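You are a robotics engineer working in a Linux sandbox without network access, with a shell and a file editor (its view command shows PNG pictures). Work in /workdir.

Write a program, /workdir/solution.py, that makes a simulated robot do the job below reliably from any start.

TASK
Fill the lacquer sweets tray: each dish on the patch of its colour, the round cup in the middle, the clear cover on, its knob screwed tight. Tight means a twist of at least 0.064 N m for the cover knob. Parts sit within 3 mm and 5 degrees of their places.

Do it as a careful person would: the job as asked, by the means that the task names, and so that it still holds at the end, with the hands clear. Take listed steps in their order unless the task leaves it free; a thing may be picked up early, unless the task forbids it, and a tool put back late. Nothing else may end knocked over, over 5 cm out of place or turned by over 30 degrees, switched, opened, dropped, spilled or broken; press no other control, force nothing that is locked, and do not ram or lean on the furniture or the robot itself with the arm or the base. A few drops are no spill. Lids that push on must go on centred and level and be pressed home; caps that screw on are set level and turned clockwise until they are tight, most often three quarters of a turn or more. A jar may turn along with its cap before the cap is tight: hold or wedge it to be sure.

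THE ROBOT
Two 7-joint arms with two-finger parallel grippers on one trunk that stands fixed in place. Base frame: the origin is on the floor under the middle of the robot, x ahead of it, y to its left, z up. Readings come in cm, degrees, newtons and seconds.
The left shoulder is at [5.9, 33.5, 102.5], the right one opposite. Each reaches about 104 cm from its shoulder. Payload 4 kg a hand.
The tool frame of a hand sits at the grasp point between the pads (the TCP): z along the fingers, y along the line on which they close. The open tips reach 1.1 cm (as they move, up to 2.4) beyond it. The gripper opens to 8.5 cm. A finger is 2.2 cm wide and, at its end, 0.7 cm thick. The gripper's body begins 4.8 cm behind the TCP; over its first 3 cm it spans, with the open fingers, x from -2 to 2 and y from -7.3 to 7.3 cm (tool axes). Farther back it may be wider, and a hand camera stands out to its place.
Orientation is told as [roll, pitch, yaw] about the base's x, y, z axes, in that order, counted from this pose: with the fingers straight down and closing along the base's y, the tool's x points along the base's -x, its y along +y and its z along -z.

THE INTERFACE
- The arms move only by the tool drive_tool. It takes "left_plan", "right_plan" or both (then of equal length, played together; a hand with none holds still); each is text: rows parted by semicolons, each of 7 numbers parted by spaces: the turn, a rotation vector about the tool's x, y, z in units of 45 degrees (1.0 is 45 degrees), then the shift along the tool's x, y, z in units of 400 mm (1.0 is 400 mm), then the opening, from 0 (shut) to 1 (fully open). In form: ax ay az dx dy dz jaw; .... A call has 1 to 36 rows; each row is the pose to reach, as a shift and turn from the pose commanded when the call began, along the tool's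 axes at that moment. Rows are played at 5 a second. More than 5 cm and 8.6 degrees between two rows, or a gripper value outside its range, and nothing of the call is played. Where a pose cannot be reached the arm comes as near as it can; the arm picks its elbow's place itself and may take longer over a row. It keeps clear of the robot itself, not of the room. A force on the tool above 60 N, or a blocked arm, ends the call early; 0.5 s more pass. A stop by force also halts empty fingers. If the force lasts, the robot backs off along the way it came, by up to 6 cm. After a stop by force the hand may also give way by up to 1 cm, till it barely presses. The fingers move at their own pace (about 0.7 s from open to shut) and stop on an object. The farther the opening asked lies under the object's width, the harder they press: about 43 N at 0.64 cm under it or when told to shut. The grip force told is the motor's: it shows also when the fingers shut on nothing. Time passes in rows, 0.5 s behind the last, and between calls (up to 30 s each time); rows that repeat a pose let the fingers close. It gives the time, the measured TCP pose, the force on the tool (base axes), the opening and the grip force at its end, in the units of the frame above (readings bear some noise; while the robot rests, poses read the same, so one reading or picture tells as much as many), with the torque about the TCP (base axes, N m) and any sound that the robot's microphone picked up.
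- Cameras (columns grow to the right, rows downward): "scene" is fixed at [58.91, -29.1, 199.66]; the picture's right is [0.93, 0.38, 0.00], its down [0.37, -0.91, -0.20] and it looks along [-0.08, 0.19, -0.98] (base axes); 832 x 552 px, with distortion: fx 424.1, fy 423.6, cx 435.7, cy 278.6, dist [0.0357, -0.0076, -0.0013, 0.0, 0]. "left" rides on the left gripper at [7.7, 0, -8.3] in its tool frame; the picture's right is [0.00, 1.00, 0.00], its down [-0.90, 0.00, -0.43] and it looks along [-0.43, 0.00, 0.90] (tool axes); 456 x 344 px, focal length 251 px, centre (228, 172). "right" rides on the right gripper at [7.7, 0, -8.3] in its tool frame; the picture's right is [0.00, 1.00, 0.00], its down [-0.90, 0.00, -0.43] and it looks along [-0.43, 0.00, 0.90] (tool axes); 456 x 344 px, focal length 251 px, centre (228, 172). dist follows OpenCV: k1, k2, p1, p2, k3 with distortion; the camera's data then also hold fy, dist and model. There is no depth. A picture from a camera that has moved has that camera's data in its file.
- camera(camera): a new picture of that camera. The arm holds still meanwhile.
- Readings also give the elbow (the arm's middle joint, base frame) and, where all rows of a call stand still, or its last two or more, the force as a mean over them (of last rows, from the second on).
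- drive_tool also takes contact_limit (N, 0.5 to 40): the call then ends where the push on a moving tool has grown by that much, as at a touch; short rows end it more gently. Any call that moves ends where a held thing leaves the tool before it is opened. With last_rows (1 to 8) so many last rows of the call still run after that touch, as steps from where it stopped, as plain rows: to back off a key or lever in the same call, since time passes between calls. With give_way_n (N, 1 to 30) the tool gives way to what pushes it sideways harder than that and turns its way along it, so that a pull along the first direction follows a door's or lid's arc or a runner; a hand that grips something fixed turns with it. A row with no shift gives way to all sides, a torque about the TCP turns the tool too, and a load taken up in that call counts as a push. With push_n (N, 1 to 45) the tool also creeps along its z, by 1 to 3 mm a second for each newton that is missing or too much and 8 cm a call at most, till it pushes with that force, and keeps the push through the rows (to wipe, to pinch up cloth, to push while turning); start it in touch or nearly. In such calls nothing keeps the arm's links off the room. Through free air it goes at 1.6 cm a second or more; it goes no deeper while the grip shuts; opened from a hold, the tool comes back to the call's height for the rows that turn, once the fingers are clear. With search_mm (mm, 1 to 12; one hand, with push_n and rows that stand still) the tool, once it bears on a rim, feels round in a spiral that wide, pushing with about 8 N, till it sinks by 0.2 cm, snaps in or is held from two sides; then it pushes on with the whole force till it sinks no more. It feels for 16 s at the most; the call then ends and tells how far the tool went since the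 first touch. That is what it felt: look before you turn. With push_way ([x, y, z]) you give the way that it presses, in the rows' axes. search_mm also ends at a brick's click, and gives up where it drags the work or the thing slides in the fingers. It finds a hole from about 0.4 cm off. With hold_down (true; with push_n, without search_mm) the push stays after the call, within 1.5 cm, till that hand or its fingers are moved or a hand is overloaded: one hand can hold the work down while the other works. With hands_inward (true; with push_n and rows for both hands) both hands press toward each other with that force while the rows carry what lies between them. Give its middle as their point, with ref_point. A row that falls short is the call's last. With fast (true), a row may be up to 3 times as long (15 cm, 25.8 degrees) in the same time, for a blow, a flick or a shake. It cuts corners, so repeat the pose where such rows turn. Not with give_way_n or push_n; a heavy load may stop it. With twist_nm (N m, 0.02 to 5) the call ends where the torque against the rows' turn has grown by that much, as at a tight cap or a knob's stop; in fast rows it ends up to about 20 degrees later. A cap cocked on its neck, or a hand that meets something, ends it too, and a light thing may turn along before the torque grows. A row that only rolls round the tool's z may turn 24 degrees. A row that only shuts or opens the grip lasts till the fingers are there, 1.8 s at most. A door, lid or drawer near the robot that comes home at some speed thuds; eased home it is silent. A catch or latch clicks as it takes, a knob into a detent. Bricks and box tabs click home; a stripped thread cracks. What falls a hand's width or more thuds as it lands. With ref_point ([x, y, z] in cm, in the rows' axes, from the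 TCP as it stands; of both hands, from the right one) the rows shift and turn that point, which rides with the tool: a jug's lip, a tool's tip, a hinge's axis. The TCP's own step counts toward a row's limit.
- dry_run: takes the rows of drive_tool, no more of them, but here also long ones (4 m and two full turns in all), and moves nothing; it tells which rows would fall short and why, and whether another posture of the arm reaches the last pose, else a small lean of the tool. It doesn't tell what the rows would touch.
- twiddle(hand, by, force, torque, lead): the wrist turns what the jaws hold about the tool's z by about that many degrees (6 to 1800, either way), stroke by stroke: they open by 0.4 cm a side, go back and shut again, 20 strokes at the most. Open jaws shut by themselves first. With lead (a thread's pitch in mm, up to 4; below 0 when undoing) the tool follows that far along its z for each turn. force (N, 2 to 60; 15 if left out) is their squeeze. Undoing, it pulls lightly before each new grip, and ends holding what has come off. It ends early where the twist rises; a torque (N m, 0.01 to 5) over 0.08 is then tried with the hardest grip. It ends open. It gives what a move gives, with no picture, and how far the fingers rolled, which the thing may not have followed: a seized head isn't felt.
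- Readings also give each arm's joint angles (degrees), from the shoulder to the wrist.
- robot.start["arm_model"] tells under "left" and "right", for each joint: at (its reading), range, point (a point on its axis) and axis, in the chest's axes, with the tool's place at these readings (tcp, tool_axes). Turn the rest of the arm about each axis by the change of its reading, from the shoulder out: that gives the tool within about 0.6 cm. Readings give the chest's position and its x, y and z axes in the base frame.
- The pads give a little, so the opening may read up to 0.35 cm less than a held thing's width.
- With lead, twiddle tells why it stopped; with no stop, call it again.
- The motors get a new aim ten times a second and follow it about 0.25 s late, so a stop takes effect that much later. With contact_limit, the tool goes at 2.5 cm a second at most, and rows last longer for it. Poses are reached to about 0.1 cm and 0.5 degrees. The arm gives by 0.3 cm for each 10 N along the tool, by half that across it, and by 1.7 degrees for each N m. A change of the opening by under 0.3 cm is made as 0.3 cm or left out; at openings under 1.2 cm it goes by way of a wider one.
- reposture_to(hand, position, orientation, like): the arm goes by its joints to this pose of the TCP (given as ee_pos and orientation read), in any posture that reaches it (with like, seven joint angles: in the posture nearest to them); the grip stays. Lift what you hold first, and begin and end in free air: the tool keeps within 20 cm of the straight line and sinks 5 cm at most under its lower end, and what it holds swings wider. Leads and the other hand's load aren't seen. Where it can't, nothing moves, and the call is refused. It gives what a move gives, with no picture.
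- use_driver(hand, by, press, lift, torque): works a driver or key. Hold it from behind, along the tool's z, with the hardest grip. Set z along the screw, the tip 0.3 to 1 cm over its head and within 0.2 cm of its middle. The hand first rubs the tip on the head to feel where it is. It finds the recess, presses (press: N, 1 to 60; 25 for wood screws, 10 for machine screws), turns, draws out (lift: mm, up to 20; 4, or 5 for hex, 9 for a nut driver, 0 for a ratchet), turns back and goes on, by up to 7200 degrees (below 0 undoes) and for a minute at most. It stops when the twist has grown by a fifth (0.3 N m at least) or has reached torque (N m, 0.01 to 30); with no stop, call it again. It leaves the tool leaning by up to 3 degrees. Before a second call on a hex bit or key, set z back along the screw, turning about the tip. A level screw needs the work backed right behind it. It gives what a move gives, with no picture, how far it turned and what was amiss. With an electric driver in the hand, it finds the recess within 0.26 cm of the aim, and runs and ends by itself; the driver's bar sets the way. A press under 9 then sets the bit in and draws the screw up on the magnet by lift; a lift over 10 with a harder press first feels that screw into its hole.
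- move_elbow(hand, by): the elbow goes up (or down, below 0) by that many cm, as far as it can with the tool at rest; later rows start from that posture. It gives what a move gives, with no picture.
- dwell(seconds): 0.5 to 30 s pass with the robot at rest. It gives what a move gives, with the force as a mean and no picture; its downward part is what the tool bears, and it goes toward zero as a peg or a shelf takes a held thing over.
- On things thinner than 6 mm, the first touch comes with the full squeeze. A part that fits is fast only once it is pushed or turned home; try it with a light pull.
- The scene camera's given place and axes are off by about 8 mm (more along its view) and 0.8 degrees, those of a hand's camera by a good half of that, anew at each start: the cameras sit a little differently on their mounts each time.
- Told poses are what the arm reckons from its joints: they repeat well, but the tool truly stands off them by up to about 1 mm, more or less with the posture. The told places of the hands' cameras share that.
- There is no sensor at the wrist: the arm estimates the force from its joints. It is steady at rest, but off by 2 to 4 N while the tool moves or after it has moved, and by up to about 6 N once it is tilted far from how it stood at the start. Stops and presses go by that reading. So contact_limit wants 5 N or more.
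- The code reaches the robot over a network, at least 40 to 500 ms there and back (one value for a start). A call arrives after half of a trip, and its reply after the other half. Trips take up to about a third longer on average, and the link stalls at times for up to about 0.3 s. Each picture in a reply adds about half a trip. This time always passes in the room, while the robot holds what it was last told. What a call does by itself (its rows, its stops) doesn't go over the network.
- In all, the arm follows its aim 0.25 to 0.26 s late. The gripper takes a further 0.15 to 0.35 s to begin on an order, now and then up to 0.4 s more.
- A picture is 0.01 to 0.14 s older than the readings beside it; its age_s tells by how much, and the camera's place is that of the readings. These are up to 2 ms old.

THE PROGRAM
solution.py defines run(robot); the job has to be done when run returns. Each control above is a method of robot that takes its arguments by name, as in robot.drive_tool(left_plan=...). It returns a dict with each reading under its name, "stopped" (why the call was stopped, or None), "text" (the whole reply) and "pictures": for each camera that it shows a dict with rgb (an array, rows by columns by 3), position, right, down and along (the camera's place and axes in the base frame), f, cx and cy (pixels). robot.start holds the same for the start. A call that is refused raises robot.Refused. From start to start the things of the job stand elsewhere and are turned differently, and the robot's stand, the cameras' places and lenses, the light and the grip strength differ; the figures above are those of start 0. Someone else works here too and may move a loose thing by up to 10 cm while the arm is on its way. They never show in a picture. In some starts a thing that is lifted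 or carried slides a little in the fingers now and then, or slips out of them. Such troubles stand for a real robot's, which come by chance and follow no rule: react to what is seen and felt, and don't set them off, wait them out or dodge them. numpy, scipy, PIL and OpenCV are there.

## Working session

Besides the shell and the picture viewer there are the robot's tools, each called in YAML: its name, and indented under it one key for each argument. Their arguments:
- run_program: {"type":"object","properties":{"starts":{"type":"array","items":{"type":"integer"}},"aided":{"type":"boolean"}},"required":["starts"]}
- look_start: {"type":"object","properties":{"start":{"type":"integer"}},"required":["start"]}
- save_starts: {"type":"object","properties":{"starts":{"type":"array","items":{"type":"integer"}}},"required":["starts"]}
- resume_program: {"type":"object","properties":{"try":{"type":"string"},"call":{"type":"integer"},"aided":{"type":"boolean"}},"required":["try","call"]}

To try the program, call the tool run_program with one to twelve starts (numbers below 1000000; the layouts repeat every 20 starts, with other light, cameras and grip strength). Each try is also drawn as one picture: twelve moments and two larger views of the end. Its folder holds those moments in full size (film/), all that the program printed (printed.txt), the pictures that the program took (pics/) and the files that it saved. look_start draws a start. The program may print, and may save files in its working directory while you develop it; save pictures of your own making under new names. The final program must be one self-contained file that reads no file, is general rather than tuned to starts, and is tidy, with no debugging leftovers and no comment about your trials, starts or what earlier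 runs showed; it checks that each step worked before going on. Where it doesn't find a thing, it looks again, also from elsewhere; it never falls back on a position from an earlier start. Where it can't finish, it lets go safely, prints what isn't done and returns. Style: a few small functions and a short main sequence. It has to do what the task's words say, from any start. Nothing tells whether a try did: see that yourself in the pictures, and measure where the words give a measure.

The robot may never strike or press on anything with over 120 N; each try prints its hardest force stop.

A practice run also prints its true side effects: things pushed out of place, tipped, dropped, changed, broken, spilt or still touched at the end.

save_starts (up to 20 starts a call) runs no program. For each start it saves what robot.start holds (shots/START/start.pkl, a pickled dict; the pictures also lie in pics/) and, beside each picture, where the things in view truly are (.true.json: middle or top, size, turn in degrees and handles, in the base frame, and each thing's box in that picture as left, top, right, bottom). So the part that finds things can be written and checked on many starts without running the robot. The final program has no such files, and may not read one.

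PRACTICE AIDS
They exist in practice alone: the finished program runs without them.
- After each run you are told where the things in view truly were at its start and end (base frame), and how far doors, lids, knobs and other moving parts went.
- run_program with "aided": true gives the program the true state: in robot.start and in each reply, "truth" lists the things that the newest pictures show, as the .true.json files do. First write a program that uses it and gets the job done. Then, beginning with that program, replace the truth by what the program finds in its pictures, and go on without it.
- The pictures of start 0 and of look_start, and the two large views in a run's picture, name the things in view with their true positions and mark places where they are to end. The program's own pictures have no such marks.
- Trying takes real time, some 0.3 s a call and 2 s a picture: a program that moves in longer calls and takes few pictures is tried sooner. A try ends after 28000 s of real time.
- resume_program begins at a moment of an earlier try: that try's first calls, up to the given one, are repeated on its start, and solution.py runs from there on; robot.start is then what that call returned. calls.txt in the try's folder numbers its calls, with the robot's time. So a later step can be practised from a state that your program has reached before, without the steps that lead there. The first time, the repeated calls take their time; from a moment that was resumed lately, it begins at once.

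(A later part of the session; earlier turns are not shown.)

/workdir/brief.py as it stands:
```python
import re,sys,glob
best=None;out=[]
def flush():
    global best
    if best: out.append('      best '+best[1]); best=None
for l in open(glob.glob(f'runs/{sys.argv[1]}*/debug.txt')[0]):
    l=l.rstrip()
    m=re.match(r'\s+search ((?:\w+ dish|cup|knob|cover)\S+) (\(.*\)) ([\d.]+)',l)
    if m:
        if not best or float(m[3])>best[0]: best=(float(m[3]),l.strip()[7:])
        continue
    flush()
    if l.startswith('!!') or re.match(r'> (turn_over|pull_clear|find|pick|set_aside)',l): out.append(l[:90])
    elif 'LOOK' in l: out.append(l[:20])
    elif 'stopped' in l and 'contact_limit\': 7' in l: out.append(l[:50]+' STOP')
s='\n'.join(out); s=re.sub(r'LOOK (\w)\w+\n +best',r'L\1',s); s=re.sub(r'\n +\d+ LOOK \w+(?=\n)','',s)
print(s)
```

```bash
cd /workdir && cat pics.py && sed -n '/DROP pink/,$p' runs/070_start415/debug.txt | head -60
```

```text
# usage: pics.py RUN n n n ... (look numbers; 'RUN:n' for another run)
from dev import *
import os
ims=[];run=None;Ls={}
for a in sys.argv[1:]:
    if not a.isdigit() or a.startswith('0'): run=a; Ls.setdefault(run,load(run)); continue
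    k=[x for x in Ls[run]['looks'] if x['n']>=int(a)][0]
    im=cv2.resize(k['pic']['rgb'][...,::-1].copy(),None,fx=1.2,fy=1.2,interpolation=cv2.INTER_CUBIC); cv2.putText(im,f"{run[-3:]} {k['n']}",(5,18),0,.6,(0,255,255),2); ims.append(im)
c=3 if len(ims)>4 else 2
while len(ims)%c: ims.append(0*ims[0])
if os.path.exists('v/s.png'): os.remove('v/s.png')
cv2.imwrite('v/s.png',np.vstack([np.hstack(ims[i:i+c]) for i in range(0,len(ims),c)]))
!! STAGED DROP pink dish 5
  146 t285.5 l n20 (52.13,4.51,90.61 y158.0 t0.2) w190 j [40, 39, 15, 78, -10, 65, -2] jaw 6.53 0.1 F[0.1, 0.4, -1.2] Tz 0.03   
!! Trouble: the pink dish slipped out of the fingers
> make_safe 
  147 t286.7 l n3 (52.19,4.57,95.63 y158.1 t0.1) w190 j [40, 36, 16, 74, -10, 72, -2] jaw 4.73 0.1 F[0.5, 0.4, -2.2] Tz -0.19   
> find  pink dish
  148 t288.2 l n5 (52.10,4.55,98.97 y158.1 t0.1) w190 j [40, 34, 16, 70, -9, 77, -3] jaw 4.73 0.0 F[-0.1, 1.0, -0.3] Tz 0.04   
  149 LOOK left
     search pink dish0 (52.60,6.15,84.61 y-150.2 t35.8) 1.00
     search pink dish90 (51.41,5.73,82.80 y-150.7 t0.0) 0.41
     search pink dish-90 (51.61,5.92,82.80 y22.6 t0.0) 0.35
     search pink dish90 (51.26,5.36,82.80 y-66.1 t0.0) 0.27
     search pink dish-90 (51.25,5.37,82.80 y114.1 t0.0) 0.29
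     search pink dish180 (51.04,4.59,82.80 y-48.0 t0.0) 0.17
> bring  pink dish
> pick  left pink dish
!! Trouble: the fingers did not get round the pink dish
> make_safe 
> find  pink dish
  150 t292.8 l n4 (52.58,6.22,99.00 y159.9 t0.1) w190 j [38, 34, 16, 71, -9, 76, -3] jaw 4.73 0.0 F[-1.1, 0.5, 0.5] Tz -0.07   
  151 LOOK left
     search pink dish0 (52.64,6.17,84.74 y-150.4 t36.3) 1.00
     search pink dish90 (50.74,6.15,82.00 y-143.2 t0.0) 0.43
     search pink dish-90 (52.66,4.89,82.80 y69.0 t0.0) 0.35
     search pink dish90 (52.06,5.80,82.80 y-144.6 t0.0) 0.25
     search pink dish-90 (50.65,6.37,82.80 y7.9 t0.0) 0.24
     search pink dish180 (51.01,4.63,82.80 y-46.8 t0.0) 0.16
> bring  pink dish
> pull_clear  pink dish
> pick  left pink dish
  152 t300.3 l n20 (50.71,4.84,90.61 y51.1 t0.1) w84 j [25, 37, -12, 81, 8, 62, 91] jaw 8.53 0.0 F[0.4, -0.2, 1.1] Tz 0.08   
  153 t301.7 l n4 (50.71,4.74,90.63 y29.9 t0.2) w63 j [22, 38, -17, 81, 12, 63, 109] jaw 8.53 0.0 F[0.2, 0.7, 0.6] Tz -0.11   
  154 LOOK left
     search pink dish0 (51.32,5.59,83.75 y119.2 t38.1) 0.91
  155 t302.7 l n1 (50.72,4.74,90.65 y29.4 t0.2) w62 j [22, 38, -17, 81, 12, 63, 109] jaw 8.53 0.1 F[0.4, 0.9, 0.1] Tz 0.05   
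  156 t307.0 l n18 (50.73,4.80,85.89 y29.4 t0.2) w62 j [22, 41, -17, 84, 13, 56, 108] jaw 8.57 0.5 F[-0.6, 0.0, -0.3] Tz -0.05 {'contact_limit': 7} stopped in row 18 (left hand): the force on the tool changed by as much as was asked; the commanded pose now lies on the row's line, as far along as t 
  157 t308.2 l n1 (50.70,4.78,85.96 y28.9 t0.2) w62 j [22, 41, -17, 84, 14, 56, 108] jaw 8.57 28.5 F[-0.9, 0.1, 1.2] Tz -0.08   
  158 t309.0 l n1 (50.71,4.80,87.42 y29.0 t0.2) w62 j [22, 40, -18, 83, 13, 58, 109] jaw 8.57 28.2 F[0.4, -0.5, -0.7] Tz -0.02   
> set_aside  left
  159 t309.8 l n1 (50.72,4.78,89.35 y28.9 t0.4) w62 j [22, 39, -18, 82, 13, 62, 109] jaw 8.57 28.3 F[-0.3, 0.2, -1.7] Tz -0.22   
  160 t313.2 l n14 (51.37,21.24,89.22 y29.2 t0.0) w44 j [3, 32, -18, 95, 11, 55, 126] jaw 8.57 27.9 F[-0.3, -1.2, 0.0] Tz -0.18   
  161 LOOK left
     hold (0.94,0.42,-2.21 y90.2 t38.1) -> (0.98,0.44,-2.19 y88.4 t38.1) [ 0.03  0.   -1.75]
> lower left
  162 t314.2 l n1 (51.38,21.12,89.22 y30.6 t0.1) w46 j [3, 32, -17, 95, 11, 55, 125] jaw 8.57 28.2 F[0.3, -0.8, -0.1] Tz 0.0   
  163 t318.8 l n20 (51.35,21.14,86.88 y30.6 t0.0) w46 j [3, 34, -17, 97, 12, 51, 124] jaw 8.57 27.8 F[0.6, 0.3, 0.7] Tz -0.05 {'contact_limit': 6}  
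  164 t323.2 l n20 (51.44,21.07,85.13 y30.5 t0.4) w46 j [4, 36, -17, 98, 13, 48, 124] jaw 8.57 27.9 F[0.0, 0.6, 1.1] Tz 0.02 {'contact_limit': 6} stopped in row 19 (left hand): the force on the tool changed by as much as was asked; the commanded pose now lies on the row's line, as far along as t 
   < lower 0.9437060529937327
> let_go left
  165 t324.5 l n1 (51.45,21.07,85.13 y30.6 t0.2) w46 j [3, 36, -17, 97, 13, 49, 124] jaw 8.57 0.4 F[0.0, 0.8, 0.8] Tz 0.06   
  166 t325.7 l n3 (51.43,21.05,90.13 y30.6 t0.2) w46 j [2, 32, -18, 94, 11, 56, 125] jaw 8.57 0.4 F[-0.3, 1.1, -0.7] Tz -0.01   
> find  pink dish
  167 t327.7 l n7 (53.42,22.50,98.99 y33.1 t0.3) w46 j [1, 28, -19, 81, 9, 72, 127] jaw 8.57 0.2 F[0.4, 0.1, -1.3] Tz -0.05   
  168 LOOK left
     search pink dish0 (64.49,22.99,84.48 y-169.9 t17.9) 0.56
     search pink dish90 (60.43,29.92,82.00 y-75.6 t0.0) 0.27
     search pink dish-90 (60.43,29.92,82.00 y-75.6 t0.0) 0.08
     search pink dish90 (59.81,28.73,82.00 y-86.0 t0.0) 0.17
     search pink dish-90 (59.89,27.98,82.00 y95.0 t0.0) 0.16
     search pink dish180 (63.40,25.79,82.00 y-173.8 t0.0) 0.30
```

```bash
cd /workdir && cat src/c_hand.py src/d_table.py src/e_travel.py
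```

```text
# ---------------------------------------------------------------- the hands

SLACK = 1.0         # how much wider than a thing the fingers open


def between(start, goal, turn=None, step=2.5):
    """Poses a row apart from start to goal, turning about the vertical by turn, or else the short way."""
    turn = wrap(yaw_of(goal) - yaw_of(start)) if turn is None else turn
    lean, shift = turn_of(goal @ upright(0, 0, 0, -turn) @ inv(start)), goal[:3, 3] - start[:3, 3]
    count = 1 + int(max(norm(shift) / step, (abs(turn) + norm(lean)) / 7.5))
    axes = frame(turn=turn_of(start))
    return [frame(start[:3, 3] + share * shift, share * lean) @ axes @ upright(0, 0, 0, share * turn)
            for share in np.arange(1, count + 1) / count]


def hand_points(width):
    """Points on the underside of a hand: fingers, body, camera and wrist."""
    fingers = [(x, side * (width / 2 + y), z - tip_length(width))
               for x in (-1, 1) for side in (-1, 1) for y, z in ((.4, 0), (1., 1.2), (1.4, 3))]
    body = [(x, y, 4.8) for x in (-2, 2) for y in np.linspace(-7.3, 7.3, 7)]
    camera = [(x, y, 6.5) for x in (-10, -7.5, -5, 4) for y in np.linspace(-4.5, 4.5, 5)]
    wrist = [(4.5, y, z) for y in (-3, 3) for z in (10, 14, 18)]
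    return np.array(fingers + body + camera + wrist)


class Hand:
    """One arm. Its pose has z up, y along the jaws and the camera toward -x; aim is the pose last commanded."""

    def __init__(self, robot, side):
        self.robot, self.side, self.sign = robot, side, 1 if side == 'left' else -1
        self.shoulder = frame(np.add(robot.start['chest position'], robot.start['arm_model'][side]['point'][1]))
        self.read(robot.start)
        picture, eye = robot.start['pictures'][side], np.eye(4)
        eye[:3] = np.transpose([picture[key] for key in ('right', 'down', 'along', 'position')])
        self.camera = inv(self.pose) @ frame(eye[:3, 3], turn_of(eye))
        self.aim, self.opening, self.load, self.hold = self.pose, 8.5, None, None

    def read(self, reply):
        axes = Rotation.from_euler('xyz', reply[self.side + '_orientation'], degrees=True)
        self.pose = frame(reply[self.side + '_ee_pos'], axes.as_rotvec(degrees=True))
        self.width, self.squeeze, self.stopped = reply[self.side + '_width'], reply[self.side + '_grasp_force'], reply['stopped']
        self.twist, self.joints = reply[self.side + '_wrist_torque'][2], reply[self.side + '_joint angles']
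        roughly = 170 - self.joints[6]
        self.wound = roughly + wrap(self.winding(self.pose) - roughly)

    def bearing(self, pose):
        x, y = pose[:2, 3] - self.shoulder[:2, 3]
        return np.degrees(np.arctan2(y, x))

    def winding(self, pose):
        """How far the wrist is wound at a pose; its joint allows 0 to 360 degrees."""
        return self.sign * (yaw_of(pose) - self.bearing(pose)) % 360

    def station(self, x, y, z, wound):
        """The nearest level pose in reach, with the wrist wound so far."""
        way = np.array([x, y]) - self.shoulder[:2, 3]
        spot = upright(*(self.shoulder[:2, 3] + unit(way) * min(norm(way), np.interp(z, (92, 104, 112), (70.4, 64, 57)))), z)
        return spot @ upright(0, 0, 0, self.bearing(spot) + self.sign * wound)

    def placing(self, goal):
        """The pose that brings the load to a goal. A load held far from level is left so."""
        return goal @ inv(self.hold if tilt_of(self.hold) < 8 else upright(*self.hold[:3, 3], yaw_of(self.hold)))

    def reposture(self, goal):
        """Go to a level pose by the joints, into the posture that leaves each of them most room."""
        with contextlib.suppress(self.robot.Refused):
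            self.read(self.robot.reposture_to(hand=self.side, position=goal[:3, 3].tolist(), orientation=[0, 0, float(yaw_of(goal))],
                                              like=[0, 10, 20, 90, 0, 80, 165]))
            self.aim = self.pose

    def play(self, rows, **guards):
        """Play rows of (turn, shift) in the hand's axes, and notice if the load is gone."""
        plan = ';'.join(' '.join(f'{value:.5f}' for value in (*(DOWN[:3, :3] @ turn / 45), *(DOWN[:3, :3] @ shift / 40), self.opening / 8.5))
                        for turn, shift in rows)
        try:
            self.read(self.robot.drive_tool(**{self.side + '_plan': plan}, **guards))
        except self.robot.Refused as refusal:
            raise Trouble(f'a move was refused: {refusal}')
        self.aim = self.aim @ frame(*rows[-1][::-1])
        error = inv(self.aim) @ self.pose
        trust = 1 if self.stopped or norm(error[:3, 3]) > .25 or norm(turn_of(error)) > 1.5 else .25
        self.aim = self.aim @ frame(trust * error[:3, 3], trust * turn_of(error))
        if self.load:
            self.load.pose = self.pose @ self.hold
            if self.squeeze < 6:
                lost, self.load = self.load, None
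                raise Trouble(f'the {lost.name} slipped out of the fingers')

    def follow(self, path, **guards):
        for first in range(0, len(path), 20):
            steps = [inv(self.aim) @ pose for pose in path[first:first + 20]]
            self.play([(turn_of(step), step[:3, 3]) for step in steps], **guards)
            if self.stopped:
                break

    def move(self, goal, step=2., **guards):
        self.follow(between(self.aim, goal, step=step), **guards)

    def rise(self, height):
        self.move(self.aim @ upright(0, 0, height))

    def roll(self, angle, pace=24., wait=0, **guards):
        """Turn clockwise about the fingers' axis; gives how far it went."""
        before, shares = self.wound, np.linspace(0, 1, int(abs(angle) / pace) + 2)[1:]
        self.play([((0, 0, -angle * share), (0, 0, 0)) for share in np.r_[np.zeros(wait), shares]], **guards)
        return self.sign * (before - self.wound)

    def set_jaws(self, opening):
        self.opening = opening
        self.play([((0, 0, 0), (0, 0, 0))])

    def grip(self, thing):
        opening = self.opening
        self.set_jaws(thing.width - .9)
        if self.squeeze < 10 or not -.45 < self.width - thing.width < .45 + tilt_of(thing.pose) / 25:
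            self.set_jaws(opening)
            raise Trouble(f'the fingers missed the {thing.name}')
        self.load, self.hold = thing, inv(self.pose) @ thing.pose

    def release(self):
        thing, self.load = self.load, None
        self.set_jaws(min(max(self.width, thing.width) + SLACK, 8.5))


# ---------------------------------------------------------------- the table

LEVEL = [np.eye(4)]     # how a fit may begin: level, or for a leaning dish, tipped about its mouth
TIPPED = [frame((0, 0, 3), turn) @ upright(0, 0, -3) for turn in ((35, 0, 0), (-35, 0, 0), (0, 35, 0), (0, -35, 0))]


class Table:
    """The hands, the things of the job, and the space that anything else on the table may fill."""

    def __init__(self, robot):
        self.robot, self.hands = robot, [Hand(robot, 'left'), Hand(robot, 'right')]
        self.dishes = [make_dish(colour) for colour in PATCHES]
        self.tray, self.cup, self.cover, self.knob = make_tray(self.dishes), make_cup(), make_cover(), make_knob()
        self.things = [self.tray, *self.dishes, self.cup, self.cover, self.knob]
        self.cells = np.moveaxis(np.mgrid[10:100, -80:80, TABLE:TABLE + 22], 0, -1)
        self.solid, self.mapped = np.ones(self.cells.shape[:3], bool), False

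    def others(self, *left_out):
        return [thing for thing in self.things if thing.pose is not None and thing not in left_out]

    def carve(self, view):
        """Whatever lies between the camera and bare table is empty."""
        bare = (view.value > .62) & (view.chroma < .13) & (view.cover_heights(self.others()) == 0)
        spots = view.project(self.cells).reshape(len(self.cells), -1, 2)
        self.solid &= sample(cv2.erode(bare.astype(np.float32), np.ones((3, 3))), spots).reshape(self.solid.shape) < .9

    def top(self):
        """Which cells lie on the table top."""
        labels = ndimage.label(~self.solid[..., 0])[0]
        bare = np.argwhere(labels == np.bincount(labels[labels > 0]).argmax())
        inside = cv2.fillConvexPoly(np.zeros(labels.shape, np.uint8), cv2.convexHull(bare[:, ::-1].astype(np.int32)), 1)
        return inside > 0

    def obstacles(self, *left_out):
        """A search tree over everything that stands on the table."""
        clouds = [apply(thing.pose, thing.body) for thing in self.others(*left_out)]
        if self.mapped:
            standing = np.logical_and.accumulate(self.solid, axis=2) & ndimage.binary_erosion(self.top(), iterations=2)[..., None]
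            clouds.append(self.cells[ndimage.binary_dilation(standing, np.ones((3, 3, 1)))])
        return cKDTree(np.vstack(clouds + [np.zeros((1, 3))]))

    def clear_under(self, thing):
        """A thing of the job explains the cells that it stands on."""
        cloud = cKDTree(apply(thing.pose, np.vstack([thing.body * share for share in np.linspace(0, 1, 8)]))[:, :2])
        self.solid[cloud.query(self.cells[:, :, 0, :2])[0] < 1.5] = False

    def look(self, hand):
        picture = self.robot.camera(camera=hand.side)['pictures'][hand.side]
        view = View(picture, hand)
        if self.mapped:
            self.carve(view)
        return view

    def level_at(self, thing, pose):
        """The height of what bears a thing at a pose: the cover under a dropped knob, the tray's floor, or the table."""
        if thing is self.knob and self.cover.pose is not None and apart(pose, self.cover.pose) < self.cover.radius:
            return TABLE + np.interp(apart(pose, self.cover.pose), (1.1, 1.4, 4, 7, 9.4), (STUD - .15, BOSS, 5, 4.7, 3.8))
        in_tray = thing is not self.tray and self.tray.pose is not None and apart(pose, self.tray.pose) < 8
        return TABLE + FLOOR * in_tray

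    def on_top(self, pose):
        return not self.mapped or norm(self.cells[self.top()][:, 0, :2] - pose[:2, 3], axis=1).min() < 2

    def hiding(self, view, thing):
        """What may hide this thing in a view. The tray hides nothing that stands in it."""
        return view.cover_heights(self.others(thing, self.tray))

    def refit(self, view, thing, start, heights):
        """The best pose near start: standing on the level there or, if that fits far better, lying anyhow."""
        standing = upright(*start[:2, 3], self.level_at(thing, start), yaw_of(start))
        pose, score = fit(view, thing, standing, heights, reach=.8)
        if thing is self.tray and not self.mapped:      # an uncalibrated camera misjudges its distance
            return pose, fit(view, thing, pose, heights, LOOSE)[1]
        if score < .8 and thing not in (self.tray, self.knob) and thing.pose is not None and apart(start, thing.pose) < 15:
            loose, loose_score = fit(view, thing, start, heights, LOOSE, .8)
            if loose_score > max(score + .2, SURE) and loose[2, 3] > standing[2, 3] - .15:
                return loose, loose_score
        return pose, score

    def search(self, view, thing):
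        """The best pose and its score: near the last pose, else on the table, else on top of something, else leaning on it."""
        self.tray.edges, heights = tray_edges(self.dishes), self.hiding(view, thing)
        best = (None, 0.) if thing.pose is None else self.refit(view, thing, thing.pose, heights)
        may_lean = thing in self.dishes and thing.touched and not thing.lean
        passes = (0, LEVEL), (BOSS if thing is self.knob else 2.5, LEVEL), (2.5, TIPPED)
        for level, tips in passes[:1 if thing.pose is None else 2 + may_lean]:
            if best[1] < thing.sure:
                starts = [start @ tip for start in guesses(view, thing, TABLE + level) if self.on_top(start) for tip in tips]
                best = max([best] + [self.refit(view, thing, start, heights) for start in starts], key=itemgetter(1))
        return best

    def spot(self, view, thing, enough=SURE):
        """Take a thing's pose from a view, if it shows there; gives its score, or 0."""
        before, ways = thing.way, [STANDING] + thing.falls * thing.touched
        pose, score, way = max(((*self.search(view, thing.lay(way)), way) for way in ways), key=itemgetter(1))
        if score < enough:
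            thing.lay(before)
            return 0.
        self.put(thing.lay(way), pose)
        return score

    def rest_of(self, view, thing):
        """How clearly a view shows a thing by its seat, and its pose in the tray, or None if it is off the seat."""
        seat = self.tray.pose @ thing.seat
        pose, score = self.refit(view, thing, seat, self.hiding(view, thing))
        off = inv(seat) @ pose
        if thing.lean or norm(off[:3, 3]) > .28 or tilt_of(off) > 2.5 or abs(yaw_of(off)) > 4:
            return score - .1, None
        return score, thing.seat @ off

    def put(self, thing, pose):
        thing.pose = pose
        if thing is self.tray:
            for part in self.things:
                if part.rest is not None:
                    part.pose = pose @ part.rest


# ---------------------------------------------------------------- getting about

def routes(hand, goal, height):
    """Level ways to a goal, no lower than height, that differ in where the wrist is turned."""
    wound = hand.wound + wrap(hand.winding(goal) - hand.wound)
    wound = wound if -3 < wound < 363 else hand.winding(goal)
    start, end = (np.r_[pose[:2, 3], max(pose[2, 3], height)] for pose in (hand.pose, goal))
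    for via in (end, start, (start + end) / 2, (start + end) / 2 - (8, 0, 0), (start + end) / 2 - (16, 0, 0)):
        stops = [(*start, hand.wound), (*via, hand.wound), (*via, wound), (*end, wound)]
        poses = [hand.station(*stop) for stop in stops]
        turns = np.diff([hand.bearing(pose) + hand.sign * stop[3] for pose, stop in zip(poses, stops)])
        yield poses[:1] + [pose for leg in zip(poses, poses[1:], turns) for pose in between(*leg)]


def travel(table, hand, goal):
    """Go to a pose by the lowest way that keeps clear of everything. If the hand meets something on its way down,
    it goes back up; gives whether it arrived."""
    other = table.hands[hand.side == 'left']
    if apart(hand.pose, goal) > 3 and apart(goal, parking(hand)) > 3:
        park(table, other)
    points = hand_points(max(hand.width, hand.opening))
    if hand.load:
        points = np.vstack([points, apply(hand.hold, hand.load.body[hand.load.body[:, 2] < .1])])
    obstacles = table.obstacles(hand.load)
    room = lambda path: obstacles.query([apply(pose, points) for pose in path], distance_upper_bound=1.3)[0].min()
    heights = TABLE - points[:, 2].min() + np.r_[4:8:.5, 8:19:2]
    paths = (path for height in heights for path in routes(hand, goal, height))
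    path = next((path for path in paths if room(path) > 1.2), None) or next(routes(hand, goal, heights[-1]))
    if path[0][2, 3] > hand.pose[2, 3] + .2:
        hand.move(path[0])
    hand.follow(between(hand.aim, path[0]) + path[1:])
    if hand.stopped or apart(hand.pose, path[-1]) > 1.5:
        raise Trouble(f'the {hand.side} hand did not get through')
    if norm(hand.pose[:3, 3] - goal[:3, 3]) > .3:
        hand.move(goal, contact_limit=10)
    if touched := hand.stopped:
        hand.move(path[-1])
    return not touched


def parking(hand):
    return hand.station(40, 44 * hand.sign, 108, 15)


def park(table, hand):
    if norm(hand.pose[:3, 3] - parking(hand)[:3, 3]) > 3:
        travel(table, hand, parking(hand))


def nearest_hand(table, *poses):
    return min(table.hands, key=lambda hand: max(apart(hand.shoulder, pose) for pose in poses))


def reaches(hand, pose):
    return apart(hand.shoulder, pose) < 70.4


def sweep(table, stops=((45, 22, 20), (52, 25, 100), (58, 25, 180), (52, 45, 150), (40, 44, 15), (32, 8, 20))):
    """Views of the table from many sides."""
    for hand in table.hands:
        for x, y, wound in stops:
            travel(table, hand, hand.station(x, y * hand.sign, 106, wound))
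            yield table.look(hand)


def overhead(table, thing):
    """Views from above the place where a thing was last: by the handier arm, then by the other if it reaches."""
    if thing.pose is None:
        return
    hands = sorted(table.hands, key=lambda hand: (not reaches(hand, thing.pose), not hand.load, apart(hand.pose, thing.pose)))
    for hand in hands[:1 + reaches(hands[1], thing.pose)]:
        for height, turn in ((99, 0), (104, 0), (100, 120), (100, 120)):
            travel(table, hand, hand.station(*thing.pose[:2, 3], height, 5 + (np.clip(hand.wound - 5, 0, 349) + turn) % 350))
            yield table.look(hand)


def find(table, thing):
    """Look for a thing where it was last, then all over the table, till it is seen for sure or no view is left."""
    best = 0.
    for view in itertools.chain(overhead(table, thing), sweep(table)):
        best = table.spot(view, thing, max(best, SURE - .1)) or best
        if best >= thing.sure:
            break
    if not best:
        raise Trouble(f'the {thing.name} was not found')


def review(table, *things):
    """Look whether these things sit on their seats in the tray. The clearest view of each decides."""
    verdicts = dict.fromkeys(things, (SURE - .05, None))
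    for view in overhead(table, table.tray):
        if table.spot(view, table.tray, SURE - .1):
            verdicts = {thing: max(verdicts[thing], table.rest_of(view, thing), key=itemgetter(0)) for thing in things}
        if all(score >= thing.sure and rest is not None for thing, (score, rest) in verdicts.items()):
            break
    for thing in things:
        thing.rest = verdicts[thing][1]
    table.put(table.tray, table.tray.pose)
    return all(thing.rest is not None for thing in things)


def calibrate(table, hand):
    """Find how the hand's camera truly sits, from views of the tray all round; gives the views."""
    tray, views, sights = table.tray, [], []
    for shift, wound in (((-3, 5, 19), 10), ((0, -5, 12), 10), ((-4, 0, 12), 100), ((0, 5, 12), 190), ((0, -5, 19), 190)):
        travel(table, hand, hand.station(*tray.pose[:3, 3] + shift, wound))
        views.append(view := table.look(hand))
        if table.spot(view, tray):
            heights = table.hiding(view, tray)
            pose = fit(view, tray, tray.pose, heights, LOOSE)[0]
            points = tray.edges.at[shows(moved(tray.edges, pose), view, heights)[1]]
            sights.append((view, points, view.project(apply(pose, points))))

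    def misses(guess):
        for view in views:
            view.eye = view.tool @ hand.camera @ frame(guess[:3], guess[3:6])
        pose = tray.pose @ upright(*guess[6:8], 0, guess[8])
        return np.concatenate([(view.project(apply(pose, points)) - spots).ravel() for view, points, spots in sights] + [guess[:6]])

    result = least_squares(misses, np.zeros(9))
    if len(sights) < 4 or np.std(misses(result.x)) > .6:
        raise Trouble(f'the {hand.side} camera could not be calibrated')
    hand.camera = hand.camera @ frame(result.x[:3], result.x[3:6])
    table.put(tray, tray.pose @ upright(*result.x[6:8], 0, result.x[8]))
    return views


def survey(table, tray):
    """Calibrate both cameras on the tray, find the things of the job, and map what else stands on the table."""
    first, views, round_tray = [table.look(hand) for hand in table.hands], [], []
    for hand in table.hands:
        if hand.joints[1] < 0:      # with its shoulder swung round backward, an arm cannot reach across
            hand.reposture(parking(hand))
    if not any(table.spot(view, tray) for view in first):
        find(table, tray)
    for hand, view in zip(table.hands, first):
        round_tray += calibrate(table, hand)
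        view.eye = view.tool @ hand.camera
        travel(table, hand, hand.station(54, 24 * hand.sign, 104, 130))
        views += [view, table.look(hand)]
        park(table, hand)
        views.append(table.look(hand))
    for thing in table.things[1:]:
        pose, score = max((table.search(view, thing) for view in views), key=itemgetter(1))
        thing.pose = pose if score > SURE else None
    for view in views + round_tray:
        table.carve(view)
    for thing in table.others():
        table.clear_under(thing)
    table.mapped = True
    for thing in table.things:
        if thing.pose is None:
            find(table, thing)
            table.clear_under(thing)
```

```bash
cd /workdir && python pics.py 070_start415 149 154 161 168 173 179
```

```text
(no output)
```

View /workdir/v/s.png

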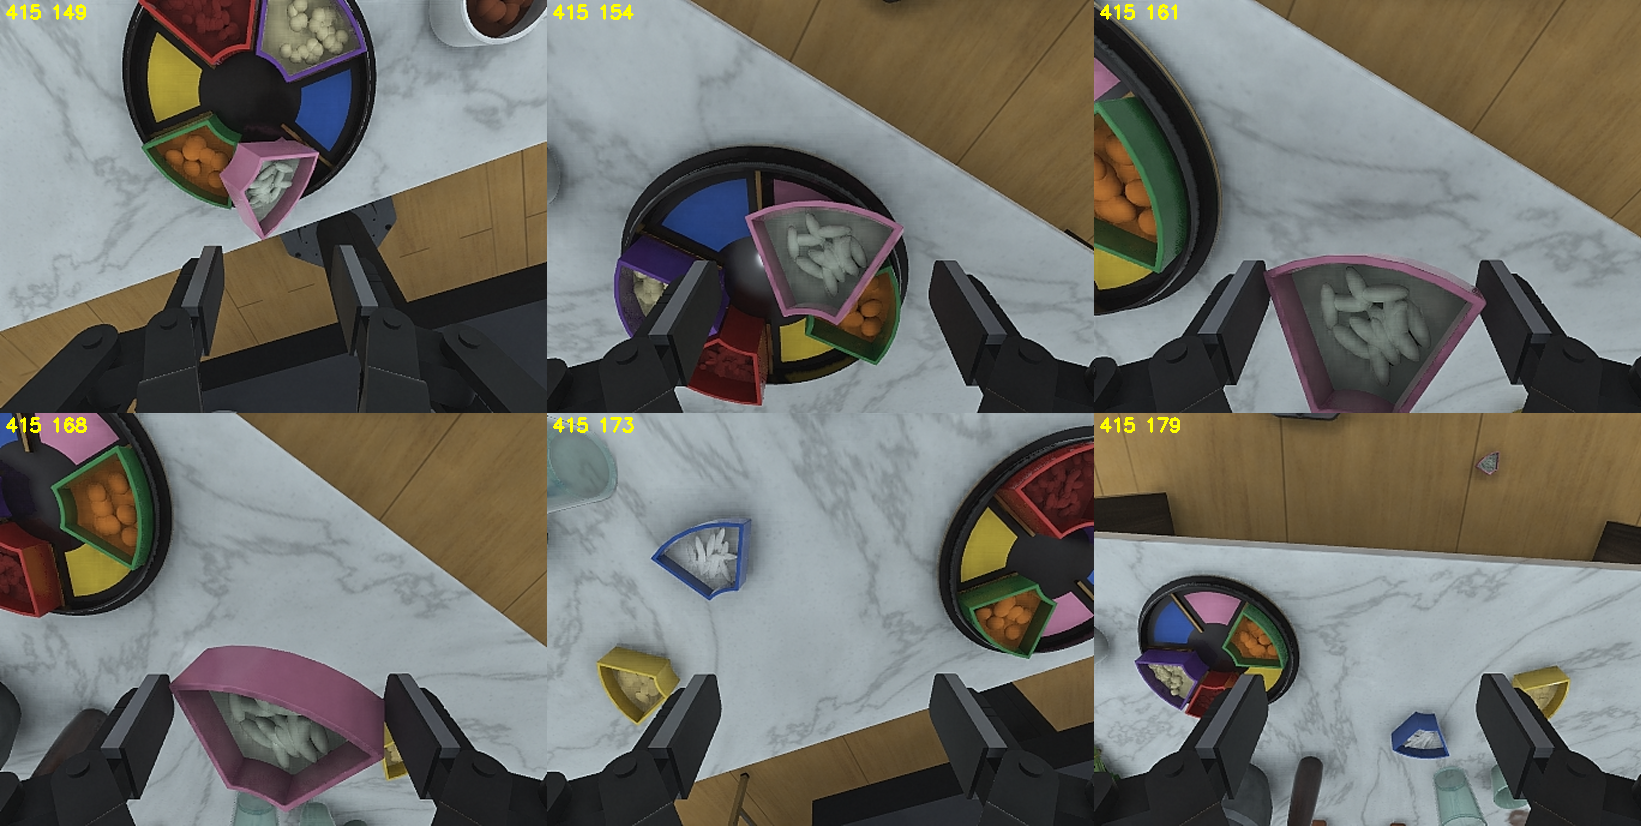

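```bash
cd /workdir && python brief.py 070_start409 | sed -n '/DROP red/,$p' | cut -c1-150 | awk 'NR<=90'
```

```text
!! STAGED DROP red dish 5
!! Trouble: the red dish slipped out of the fingers
> find  red dish
  217 Ll red dish180 (53.06,19.11,82.00 y159.0 t0.0) 0.91
> pick  left red dish
  219 Ll red dish180 (53.06,19.18,82.00 y159.5 t0.0) 0.84
!! Trouble: the red dish slipped out of the fingers
> find  red dish
  226 Ll red dish180 (53.88,20.70,82.00 y-58.1 t0.0) 0.41
  228 Ll red dish180 (54.65,21.67,82.00 y-56.9 t0.0) 0.43
  231 Ll red dish-90 (50.88,18.55,82.00 y58.5 t0.0) 0.39
  233 Ll red dish-90 (55.41,15.96,82.00 y-0.2 t0.0) 0.41
  237 Ll red dish90 (50.73,18.95,82.00 y-23.8 t0.0) 0.40
  239 Ll red dish180 (52.77,28.46,82.00 y-35.8 t0.0) 0.50
  241 Ll red dish180 (54.69,26.38,82.00 y45.1 t0.0) 0.42
  243 Ll red dish180 (47.80,46.03,82.00 y33.3 t0.0) 0.35
  246 Ll red dish0 (62.12,47.00,82.00 y144.9 t0.0) 0.59
  248 Ll red dish180 (48.34,-3.48,82.80 y66.7 t0.0) 0.45
  251 Lr red dish90 (56.39,1.54,82.80 y125.2 t0.0) 0.25
  253 Lr red dish0 (62.12,47.00,82.00 y144.9 t0.0) 0.00
  255 Lr red dish90 (57.55,-3.86,82.00 y-104.0 t0.0) 0.03
  257 Lr red dish0 (62.12,47.00,82.00 y144.9 t0.0) 0.00
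  260 Lr red dish0 (62.12,47.00,82.00 y144.9 t0.0) 0.00
  262 Lr red dish90 (51.94,3.02,82.80 y-159.6 t0.0) 0.16
> pick  left red dish
  265 Ll red dish0 (62.12,47.00,82.00 y144.9 t0.0) 0.03
> find  red dish
  267 Ll red dish180 (58.51,60.00,82.00 y-61.0 t0.0) 0.77
  270 Ll red dish0 (55.93,55.31,82.00 y-169.2 t0.0) 0.36
> find  red dish
  272 Ll red dish0 (55.76,60.49,82.00 y11.6 t0.0) 0.63
  274 Ll red dish180 (55.63,59.54,82.00 y-18.3 t0.0) 0.79
  276 Ll red dish180 (55.63,59.57,82.00 y-18.3 t0.0) 0.76
> turn_over  left
  290 t680.6 l n12 (54.37,62.67,87.93 y141.3 t28.0 STOP
!! Trouble: the fingers missed the red dish
> find  red dish
  295 Ll red dish180 (54.84,64.93,82.00 y158.4 t0.0) 0.91
> pick  left red dish
  297 Ll red dish180 (54.79,64.93,82.00 y158.4 t0.0) 0.84
  299 t699.7 l n12 (54.81,64.92,86.66 y68.5 t0.6)  STOP
  302 Ll red dish180 (54.79,64.93,82.00 y158.5 t0.0) 0.84
  304 t707.1 l n12 (54.86,64.97,86.76 y68.4 t0.2)  STOP
  307 Ll red dish180 (54.78,64.90,82.00 y158.5 t0.0) 0.85
  309 t714.3 l n12 (54.80,64.90,86.76 y68.4 t0.2)  STOP
  312 Ll red dish180 (54.80,64.93,82.00 y158.5 t0.0) 0.84
  314 t721.6 l n12 (54.83,64.99,86.70 y68.8 t0.2)  STOP
  317 Ll red dish180 (54.79,64.93,82.00 y158.4 t0.0) 0.82
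  319 t729.1 l n13 (54.79,64.89,86.65 y68.1 t0.6)  STOP
  322 Ll red dish180 (54.79,64.92,82.00 y158.6 t0.0) 0.86
  324 t736.5 l n12 (54.80,64.95,86.73 y68.5 t0.2)  STOP
!! Trouble: the fingers did not get round the red dish
> find  red dish
  328 Ll red dish180 (54.82,64.92,82.00 y157.6 t0.0) 0.68
  330 Ll red dish180 (54.79,64.95,82.00 y157.6 t0.0) 0.74
  333 Ll red dish180 (54.81,64.84,82.00 y157.6 t0.0) 0.48
  335 Ll red dish180 (55.03,64.48,82.00 y158.0 t0.0) 0.57
  339 Ll red dish90 (53.78,6.80,82.80 y12.4 t0.0) 0.32
  341 Ll red dish0 (53.62,61.46,83.42 y119.6 t29.1) 0.57
  343 Ll red dish0 (58.61,6.14,82.80 y5.7 t0.0) 0.25
  345 Ll red dish180 (54.76,64.90,82.00 y158.3 t0.0) 0.85
> pull_clear  red dish
> pick  left red dish
  347 Ll red dish0 (54.12,63.19,82.00 y68.3 t0.0) 0.88
> set_aside  left
> find  red dish
  361 Ll red dish180 (54.81,64.70,82.00 y158.2 t0.0) 0.90
> pick  left red dish
  363 Ll red dish180 (54.89,64.67,82.00 y158.1 t0.0) 0.86
  365 t850.9 l n13 (54.89,64.64,86.56 y-111.9 t0.3 STOP
  368 Ll red dish180 (54.89,64.68,82.00 y157.9 t0.0) 0.92
> turn_over  left
> pick  left red dish
  394 Ll red dish90 (54.86,65.03,82.00 y-127.2 t0.0) 0.88
> turn_over  left
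> pick  left red dish
  420 Ll red dish0 (54.15,65.78,82.00 y-156.6 t0.0) 1.00
  422 Ll red dish0 (54.14,65.76,82.00 y-156.5 t0.0) 1.00
> pick  left yellow dish
  445 Ll yellow dish0 (35.63,30.60,82.00 y-147.5 t0.0) 0.96
!! STAGED DROP yellow dish 7
!! Trouble: the yellow dish slipped out of the fingers
> find  yellow dish
  455 Ll yellow dish0 (42.62,11.50,82.59 y-158.3 t7.6) 1.00
> pick  left yellow dish
  457 Ll yellow dish0 (42.60,11.51,82.52 y-158.4 t7.7) 1.00
> set_aside  left
> pick  left yellow dish
  471 Ll yellow dish0 (37.95,16.16,82.00 y-159.1 t0.0) 1.00
> pick  left yellow dish
```

```bash
cd /workdir && cat src/a_geometry.py; cat stress.py
```

```text
"""Fill the lacquer sweets tray, put its cover on and screw the knob tight.

Each hand calibrates its camera on the tray. Parts are found by fitting their outlines to the hand
cameras' pictures: before each grip, in the hand, and again after they are set down.
Lengths are in cm and angles in degrees. A pose is a 4x4 matrix; a thing's origin is under its middle.
"""
import contextlib
import itertools
from collections import namedtuple
from operator import itemgetter

import cv2
import numpy as np
from numpy.linalg import inv, norm
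from scipy import ndimage
from scipy.optimize import least_squares
from scipy.spatial import cKDTree
from scipy.spatial.transform import Rotation

TABLE = 82.0        # height of the table top
FLOOR = 0.8         # the tray's floor, and the ledge that bears the cover, over the table
BOSS = 5.27         # the brass disc that bears the knob, over the cover's foot
STUD = 6.0          # the tip of the threaded stud, over the cover's foot
MID = 5.73          # from the tray's middle to the middle of a dish
CORNERS = 1.8       # from the middle of a dish to the line between its outer corners
SURE = .55          # the share of a thing's edges that must agree with a close view
PATCHES = ('red', 'yellow', 'green', 'pink', 'blue', 'purple')      # anticlockwise round the tray
COLOURS = {         # hue, its spread, and chroma, with the table taken as white
    'red': (1, 12, .55), 'yellow': (46, 9, .65), 'green': (127, 28, .30), 'pink': (336, 16, .35),
    'blue': (222, 18, .48), 'purple': (268, 20, .38), 'brass': (36, 12, .30), 'date': (13, 14, .18)}


class Trouble(Exception):
    """A step cannot be done."""


# ---------------------------------------------------------------- poses

DOWN = np.diag([-1., 1, -1, 1])     # the tool's axes with the fingers straight down


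def frame(shift=(0, 0, 0), turn=(0, 0, 0)):
    pose = np.eye(4)
    pose[:3, :3] = cv2.Rodrigues(np.radians(np.array(turn, float)))[0]
    pose[:3, 3] = shift
    return pose


def upright(x, y, z, yaw=0.):
    return frame((x, y, z), (0, 0, yaw))


def apply(pose, points):
    return np.asarray(points) @ pose[:3, :3].T + pose[:3, 3]


def raised(pose, height):
    return upright(0, 0, height) @ pose


def turn_of(pose):
    return Rotation.from_matrix(pose[:3, :3]).as_rotvec(degrees=True)


def yaw_of(pose):
    return np.degrees(np.arctan2(pose[1, 0] - pose[0, 1], pose[0, 0] + pose[1, 1]))


def tilt_of(pose):
    return np.degrees(np.arccos(np.clip(pose[2, 2], -1, 1)))


def apart(pose, other):
    """The level distance between two poses."""
    return norm(pose[:2, 3] - other[:2, 3])


def wrap(angle):
    return (angle + 180) % 360 - 180


def unit(vectors):
    return vectors / norm(vectors, axis=-1, keepdims=True)


# ---------------------------------------------------------------- shapes

# Points on an outline, with the colour on their left. An edge shows only while the wall under or
# over it faces the camera by a cosine between low and high.
Edges = namedtuple('Edges', 'at along wall colour low high')
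RIM, FOOT, PAINTED = (-1, .05), (.25, 1), (-1, 1)


def arc(radius, start=0, end=360, count=48):
    angles = np.radians(np.linspace(start, end, count + 1))
    return radius * np.c_[np.cos(angles), np.sin(angles)]


def sector(inner, outer, gap, kept=np.s_[1:-1]):
    """The four sides of a sixth of a ring, set in by gap from the dividing lines; as a rule without the corners."""
    near, far = (30 - np.degrees(np.arcsin(gap / radius)) for radius in (inner, outer))
    back, front = arc(outer, -far, far, 22), arc(inner, near, -near, 8)
    sides = [back, np.linspace(back[-1], front[0], 17), front, np.linspace(front[-1], back[0], 17)]
    return [side[kept] - (MID, 0) for side in sides]


def outline(lines, height, colour, facing, hole=False):
    lines = [line[::-1] if hole else line for line in lines]
    at = np.vstack([(line[1:] + line[:-1]) / 2 for line in lines])
    along = unit(np.vstack([np.diff(line, axis=0) for line in lines]))
    full = lambda value: np.full(len(at), value)
    return Edges(np.c_[at, full(height)], np.c_[along, full(0)], np.c_[along[:, 1], -along[:, 0], full(0)], full(colour), *map(full, facing))


def join(*parts):
    return Edges(*map(np.concatenate, zip(*parts)))


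def moved(edges, pose):
    return edges._replace(at=apply(pose, edges.at), along=edges.along @ pose[:3, :3].T, wall=edges.wall @ pose[:3, :3].T)


def only(edges, chosen):
    return Edges(*(column[chosen] for column in edges))


def prism(points, low, high):
    return np.vstack([np.c_[points, np.full(len(points), z)] for z in np.linspace(low, high, int(high - low) + 2)])


# A way to lie: leaning about the x axis of a hinge (x, y, z, yaw), the top toward +y. The pads take the thing
# at the hinge, their tips at the height of grip, and turn it back.
Way = namedtuple('Way', 'lean hinge grip', defaults=[.9])
STANDING = Way(0, (0, 0, 0, 0))


class Thing:
    """edges: what is fitted; key: the height of the edges searched for; body: points on its surface;
    width and grip: where the pads hold it, and their tips' height over its foot;
    seat: its place in the tray; rest: its pose in the tray, while it sits on its seat;
    falls: the other ways in which it can lie once it has been touched; eluded: the last grip on it failed."""

    def __init__(self, name, edges, key, body, width=None, grip=None, seat=None, is_round=True):
        self.name, self.edges, self.key, self.body, self.opaque = name, edges, key, body, body
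        self.width, self.grip, self.seat, self.is_round = width, grip, seat, is_round
        self.pose, self.rest, self.way, self.falls, self.touched, self.eluded = None, None, STANDING, [], False, False

    lean = property(lambda self: self.way.lean)
    radius = property(lambda self: norm(self.body[:, :2], axis=1).max())
    height = property(lambda self: self.body[:, 2].max())
    sure = property(lambda self: SURE if self.radius > 6 else SURE + .2)

    def lay(self, way):
        return self

    def seen_from(self, eye):
        return self.edges

    def credit(self, view, pose):
        return 1.


class Tippy(Thing):
    """A thing that can fall over: a stack of level rings. Its outline is their silhouette, or its mouth if it
    stands upright and has one."""

    def __init__(self, name, colour, stack, falls, width, grip, seat=None, mouth=None):
        super().__init__(name, None, None, None, seat=seat)
        self.colour, self.stack, self.falls, self.standing, self.mouth = colour, stack, falls, (width, grip), mouth
        self.lay(STANDING)

    def lay(self, way):
        rings = apply(frame(turn=(-way.lean, 0, 0)) @ inv(upright(*way.hinge)), self.stack)
        self.way, self.rings = way, rings - (0, 0, rings[..., 2].min())
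        self.body = self.opaque = self.rings.reshape(-1, 3)
        self.edges = self.seen_from(np.array([0, .01, 99]))
        self.key, self.is_round = self.edges.at[0, 2], np.ptp(norm(rings[0, :, :2], axis=1)) < .01
        self.width, self.grip = (np.ptp(self.body[:, 0]), way.grip) if way.lean else self.standing
        return self

    def seen_from(self, eye):
        if self.mouth and not self.lean:
            return self.mouth
        middle = self.body.mean(axis=0)
        way = unit(eye - middle)
        plane = frame(middle, unit(np.cross((0, 0, 1), way)) * np.degrees(np.arccos(way[2])))
        local, mask = apply(inv(plane), self.rings), np.zeros((800, 800), np.uint8)
        spots = local[..., :2] / (1 - local[..., 2:] / norm(eye - middle)) * 50 + 400
        for pair in zip(spots, spots[1:]):
            cv2.fillConvexPoly(mask, cv2.convexHull(np.vstack(pair).round().astype(np.int32)), 1)
        contour = cv2.findContours(mask, cv2.RETR_EXTERNAL, cv2.CHAIN_APPROX_NONE)[0][0][::-7, 0]
        return moved(outline([(contour - 400) / 50], 0, self.colour, PAINTED), plane)

    def credit(self, view, pose):
        """The end that faces the camera must be hollow if it is the mouth, and plain if it is the foot."""
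        if not (self.mouth and self.touched):
            return 1.
        foot, mouth = apply(pose, self.rings[[0, -1]])
        for end, other in ((foot, mouth), (mouth, foot)):
            if unit(view.eye[:3, 3] - end.mean(axis=0)) @ unit(end[0] - other[0]) > .15:
                return 1. if view.hollow(end) == (end is mouth) else .3
        return .85


class Knob(Tippy):
    def credit(self, view, pose):
        """Brass is duller than an orange fruit of the same size."""
        inside = apply(pose, (self.rings + self.body.mean(axis=0)) / 2)
        return 1. if np.median(sample(view.saturation, view.project(inside))) < .62 else .3


def seat_of(colour):
    return upright(0, 0, FLOOR, 60 * PATCHES.index(colour)) @ upright(MID, 0, 0)


def make_dish(colour):
    outer, inner = sector(3.11, 8.55, .26), sector(3.40, 8.26, .55)
    mouth = join(outline(outer, 3., colour, RIM), outline(inner, 3., colour, RIM, hole=True))
    stack = prism(np.vstack(sector(3.11, 8.55, .26, np.s_[::2])), 0, 3.).reshape(5, -1, 3)
    on_side = [Way(90 * sign, (-.29, .9 * sign, 1.5, 30 * sign)) for sign in (1, -1)]
    on_back = [Way(90 * sign, (CORNERS, 0, 1.5, -90 * sign), .55) for sign in (1, -1)]
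    falls = [*on_side, *on_back, on_side[0]._replace(lean=180)]
    return Tippy(colour + ' dish', colour, stack, falls, 5.64, 1.6, seat_of(colour), mouth)


def make_cup():
    mouth = join(outline([arc(2.88)], 4.4, 'white', RIM), outline([arc(2.57)], 4.4, 'date', FOOT),
                 outline([arc(2.57)], 4.4, 'white', (.1, 1), hole=True))
    stack = prism(arc(2.88, count=24)[1:], 0, 4.4).reshape(-1, 24, 3)
    falls = [Way(lean, (0, 0, 2.2, 0)) for lean in (90, -90, 180)]
    return Tippy('cup', 'china', stack, falls, 5.8, 3.25, upright(0, 0, FLOOR), mouth)


def make_knob():
    profile = (1.1, 0), (1.1, .2), (.6, .55), (.6, 1.), (1.49, 1.45), (1.49, 2.6), (1.1, 2.9), (0, 3.05)
    stack = [np.c_[arc(radius, count=24)[1:], np.full(24, z)] for radius, z in profile]
    return Knob('knob', 'brass', stack, [Way(lean, (0, 0, 2., 0)) for lean in (73, 90, 180)], 2.95, .9)


def make_cover():
    outer, inner, disc = [arc(9.45, count=64)], [arc(9.09, count=64)], [arc(1.37)]
    edges = join(outline(outer, .55, 'brass', RIM), outline(outer, .1, 'brass', (.05, 1)),
                 outline(inner, .1, 'brass', (.05, 1), hole=True), outline(inner, .55, 'brass', RIM, hole=True),
                 outline([arc(9.41, count=96)], 3.7, 'glass', (-.35, .05)),
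                 outline(disc, BOSS, 'brass', RIM), outline(disc, 4.81, 'brass', (.05, 1)))
    boss = prism(arc(1.4, count=12), 4.8, STUD)
    body = np.vstack([prism(arc(9.4), 0, 3.8), prism(arc(7, count=24), 4.7, 4.7), prism(arc(4, count=16), 5, 5), boss])
    cover = Thing('cover', edges, .3, body, 2.95, BOSS + 1.3, upright(0, 0, FLOOR))
    cover.opaque = boss[boss[:, 2] < BOSS + .2]
    return cover


def add_knob(cover, knob):
    """From now on the knob is the cover's handle."""
    on_stud = upright(0, 0, BOSS + .2)
    head = join(outline([arc(1.52)], 2.58, 'brass', RIM), outline([arc(1.48)], 1.45, 'brass', (.05, .35)))
    cover.edges = join(only(cover.edges, cover.edges.at[:, 2] < 4), moved(head, on_stud))
    cover.opaque = apply(on_stud, knob.lay(STANDING).body)
    cover.body = np.vstack([cover.body, cover.opaque])


def tray_edges(dishes):
    """The tray's outline, its bare patches, and the rims of the dishes that are in it."""
    parts = [outline([arc(9.68, count=96)], .75, 'black', (-.4, .15)), outline([arc(9., count=96)], 1.93, 'black', (-1, -.6)),
             outline([arc(9.68, count=96)], .05, 'black', (.45, 1))]
    for colour, dish in zip(PATCHES, dishes):
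        patch = outline(sector(3.96, 7.8, .77), .05, colour, PAINTED)
        parts.append(moved(patch, dish.seat) if dish.rest is None else moved(dish.edges, dish.rest))
    return join(*parts)


def make_tray(dishes):
    body = np.vstack([prism(arc(9.5), 0, 2.), prism(arc(6.5, count=24), 0, FLOOR), prism(arc(2.5, count=12), 0, FLOOR)])
    return Thing('tray', tray_edges(dishes), FLOOR, body, is_round=False)

# ======== practice only: staged drops ========
_DROP = dict(done=set(), rng=None, chance=.7)
class _Robot:
    def __init__(s, r):
        s.r, s.start, s.Refused = r, r.start, r.Refused
        _DROP['rng'] = np.random.default_rng(int(r.start['pictures']['left']['rgb'].sum()))
    def __getattr__(s, k):
        def f(**a):
            if k == 'drive_tool' and len(a) == 1:
                key = next(iter(a)); hand = _LOG['table'].hands[key.startswith('right')]
                rows = [r.split() for r in a[key].split(';')]
                level = np.hypot(float(rows[-1][3]), float(rows[-1][4])) * 40
                if hand.load and len(rows) >= 5 and level > 5 and hand.load.name not in _DROP['done'] and _DROP['rng'].random() < _DROP['chance']:
                    _DROP['done'].add(hand.load.name)
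                    far = [np.hypot(float(r[3]), float(r[4])) * 40 for r in rows]
                    moving = [i for i in range(1, len(rows)) if abs(far[i] - far[i - 1]) > .5] or [1]
                    n = max(0, int(_DROP['rng'].choice(moving)) - 2)
                    rows = rows[:n + 4]
                    for r in rows[n:]: r[6] = f'{min(1, (hand.width + .8) / 8.5):.4f}'
                    a = {key: ';'.join(' '.join(r) for r in rows)}
                    _say('!! STAGED DROP', hand.load.name, n)
            _LOG['last'] = getattr(s.r, k)(**a); return _LOG['last']
        return f
```

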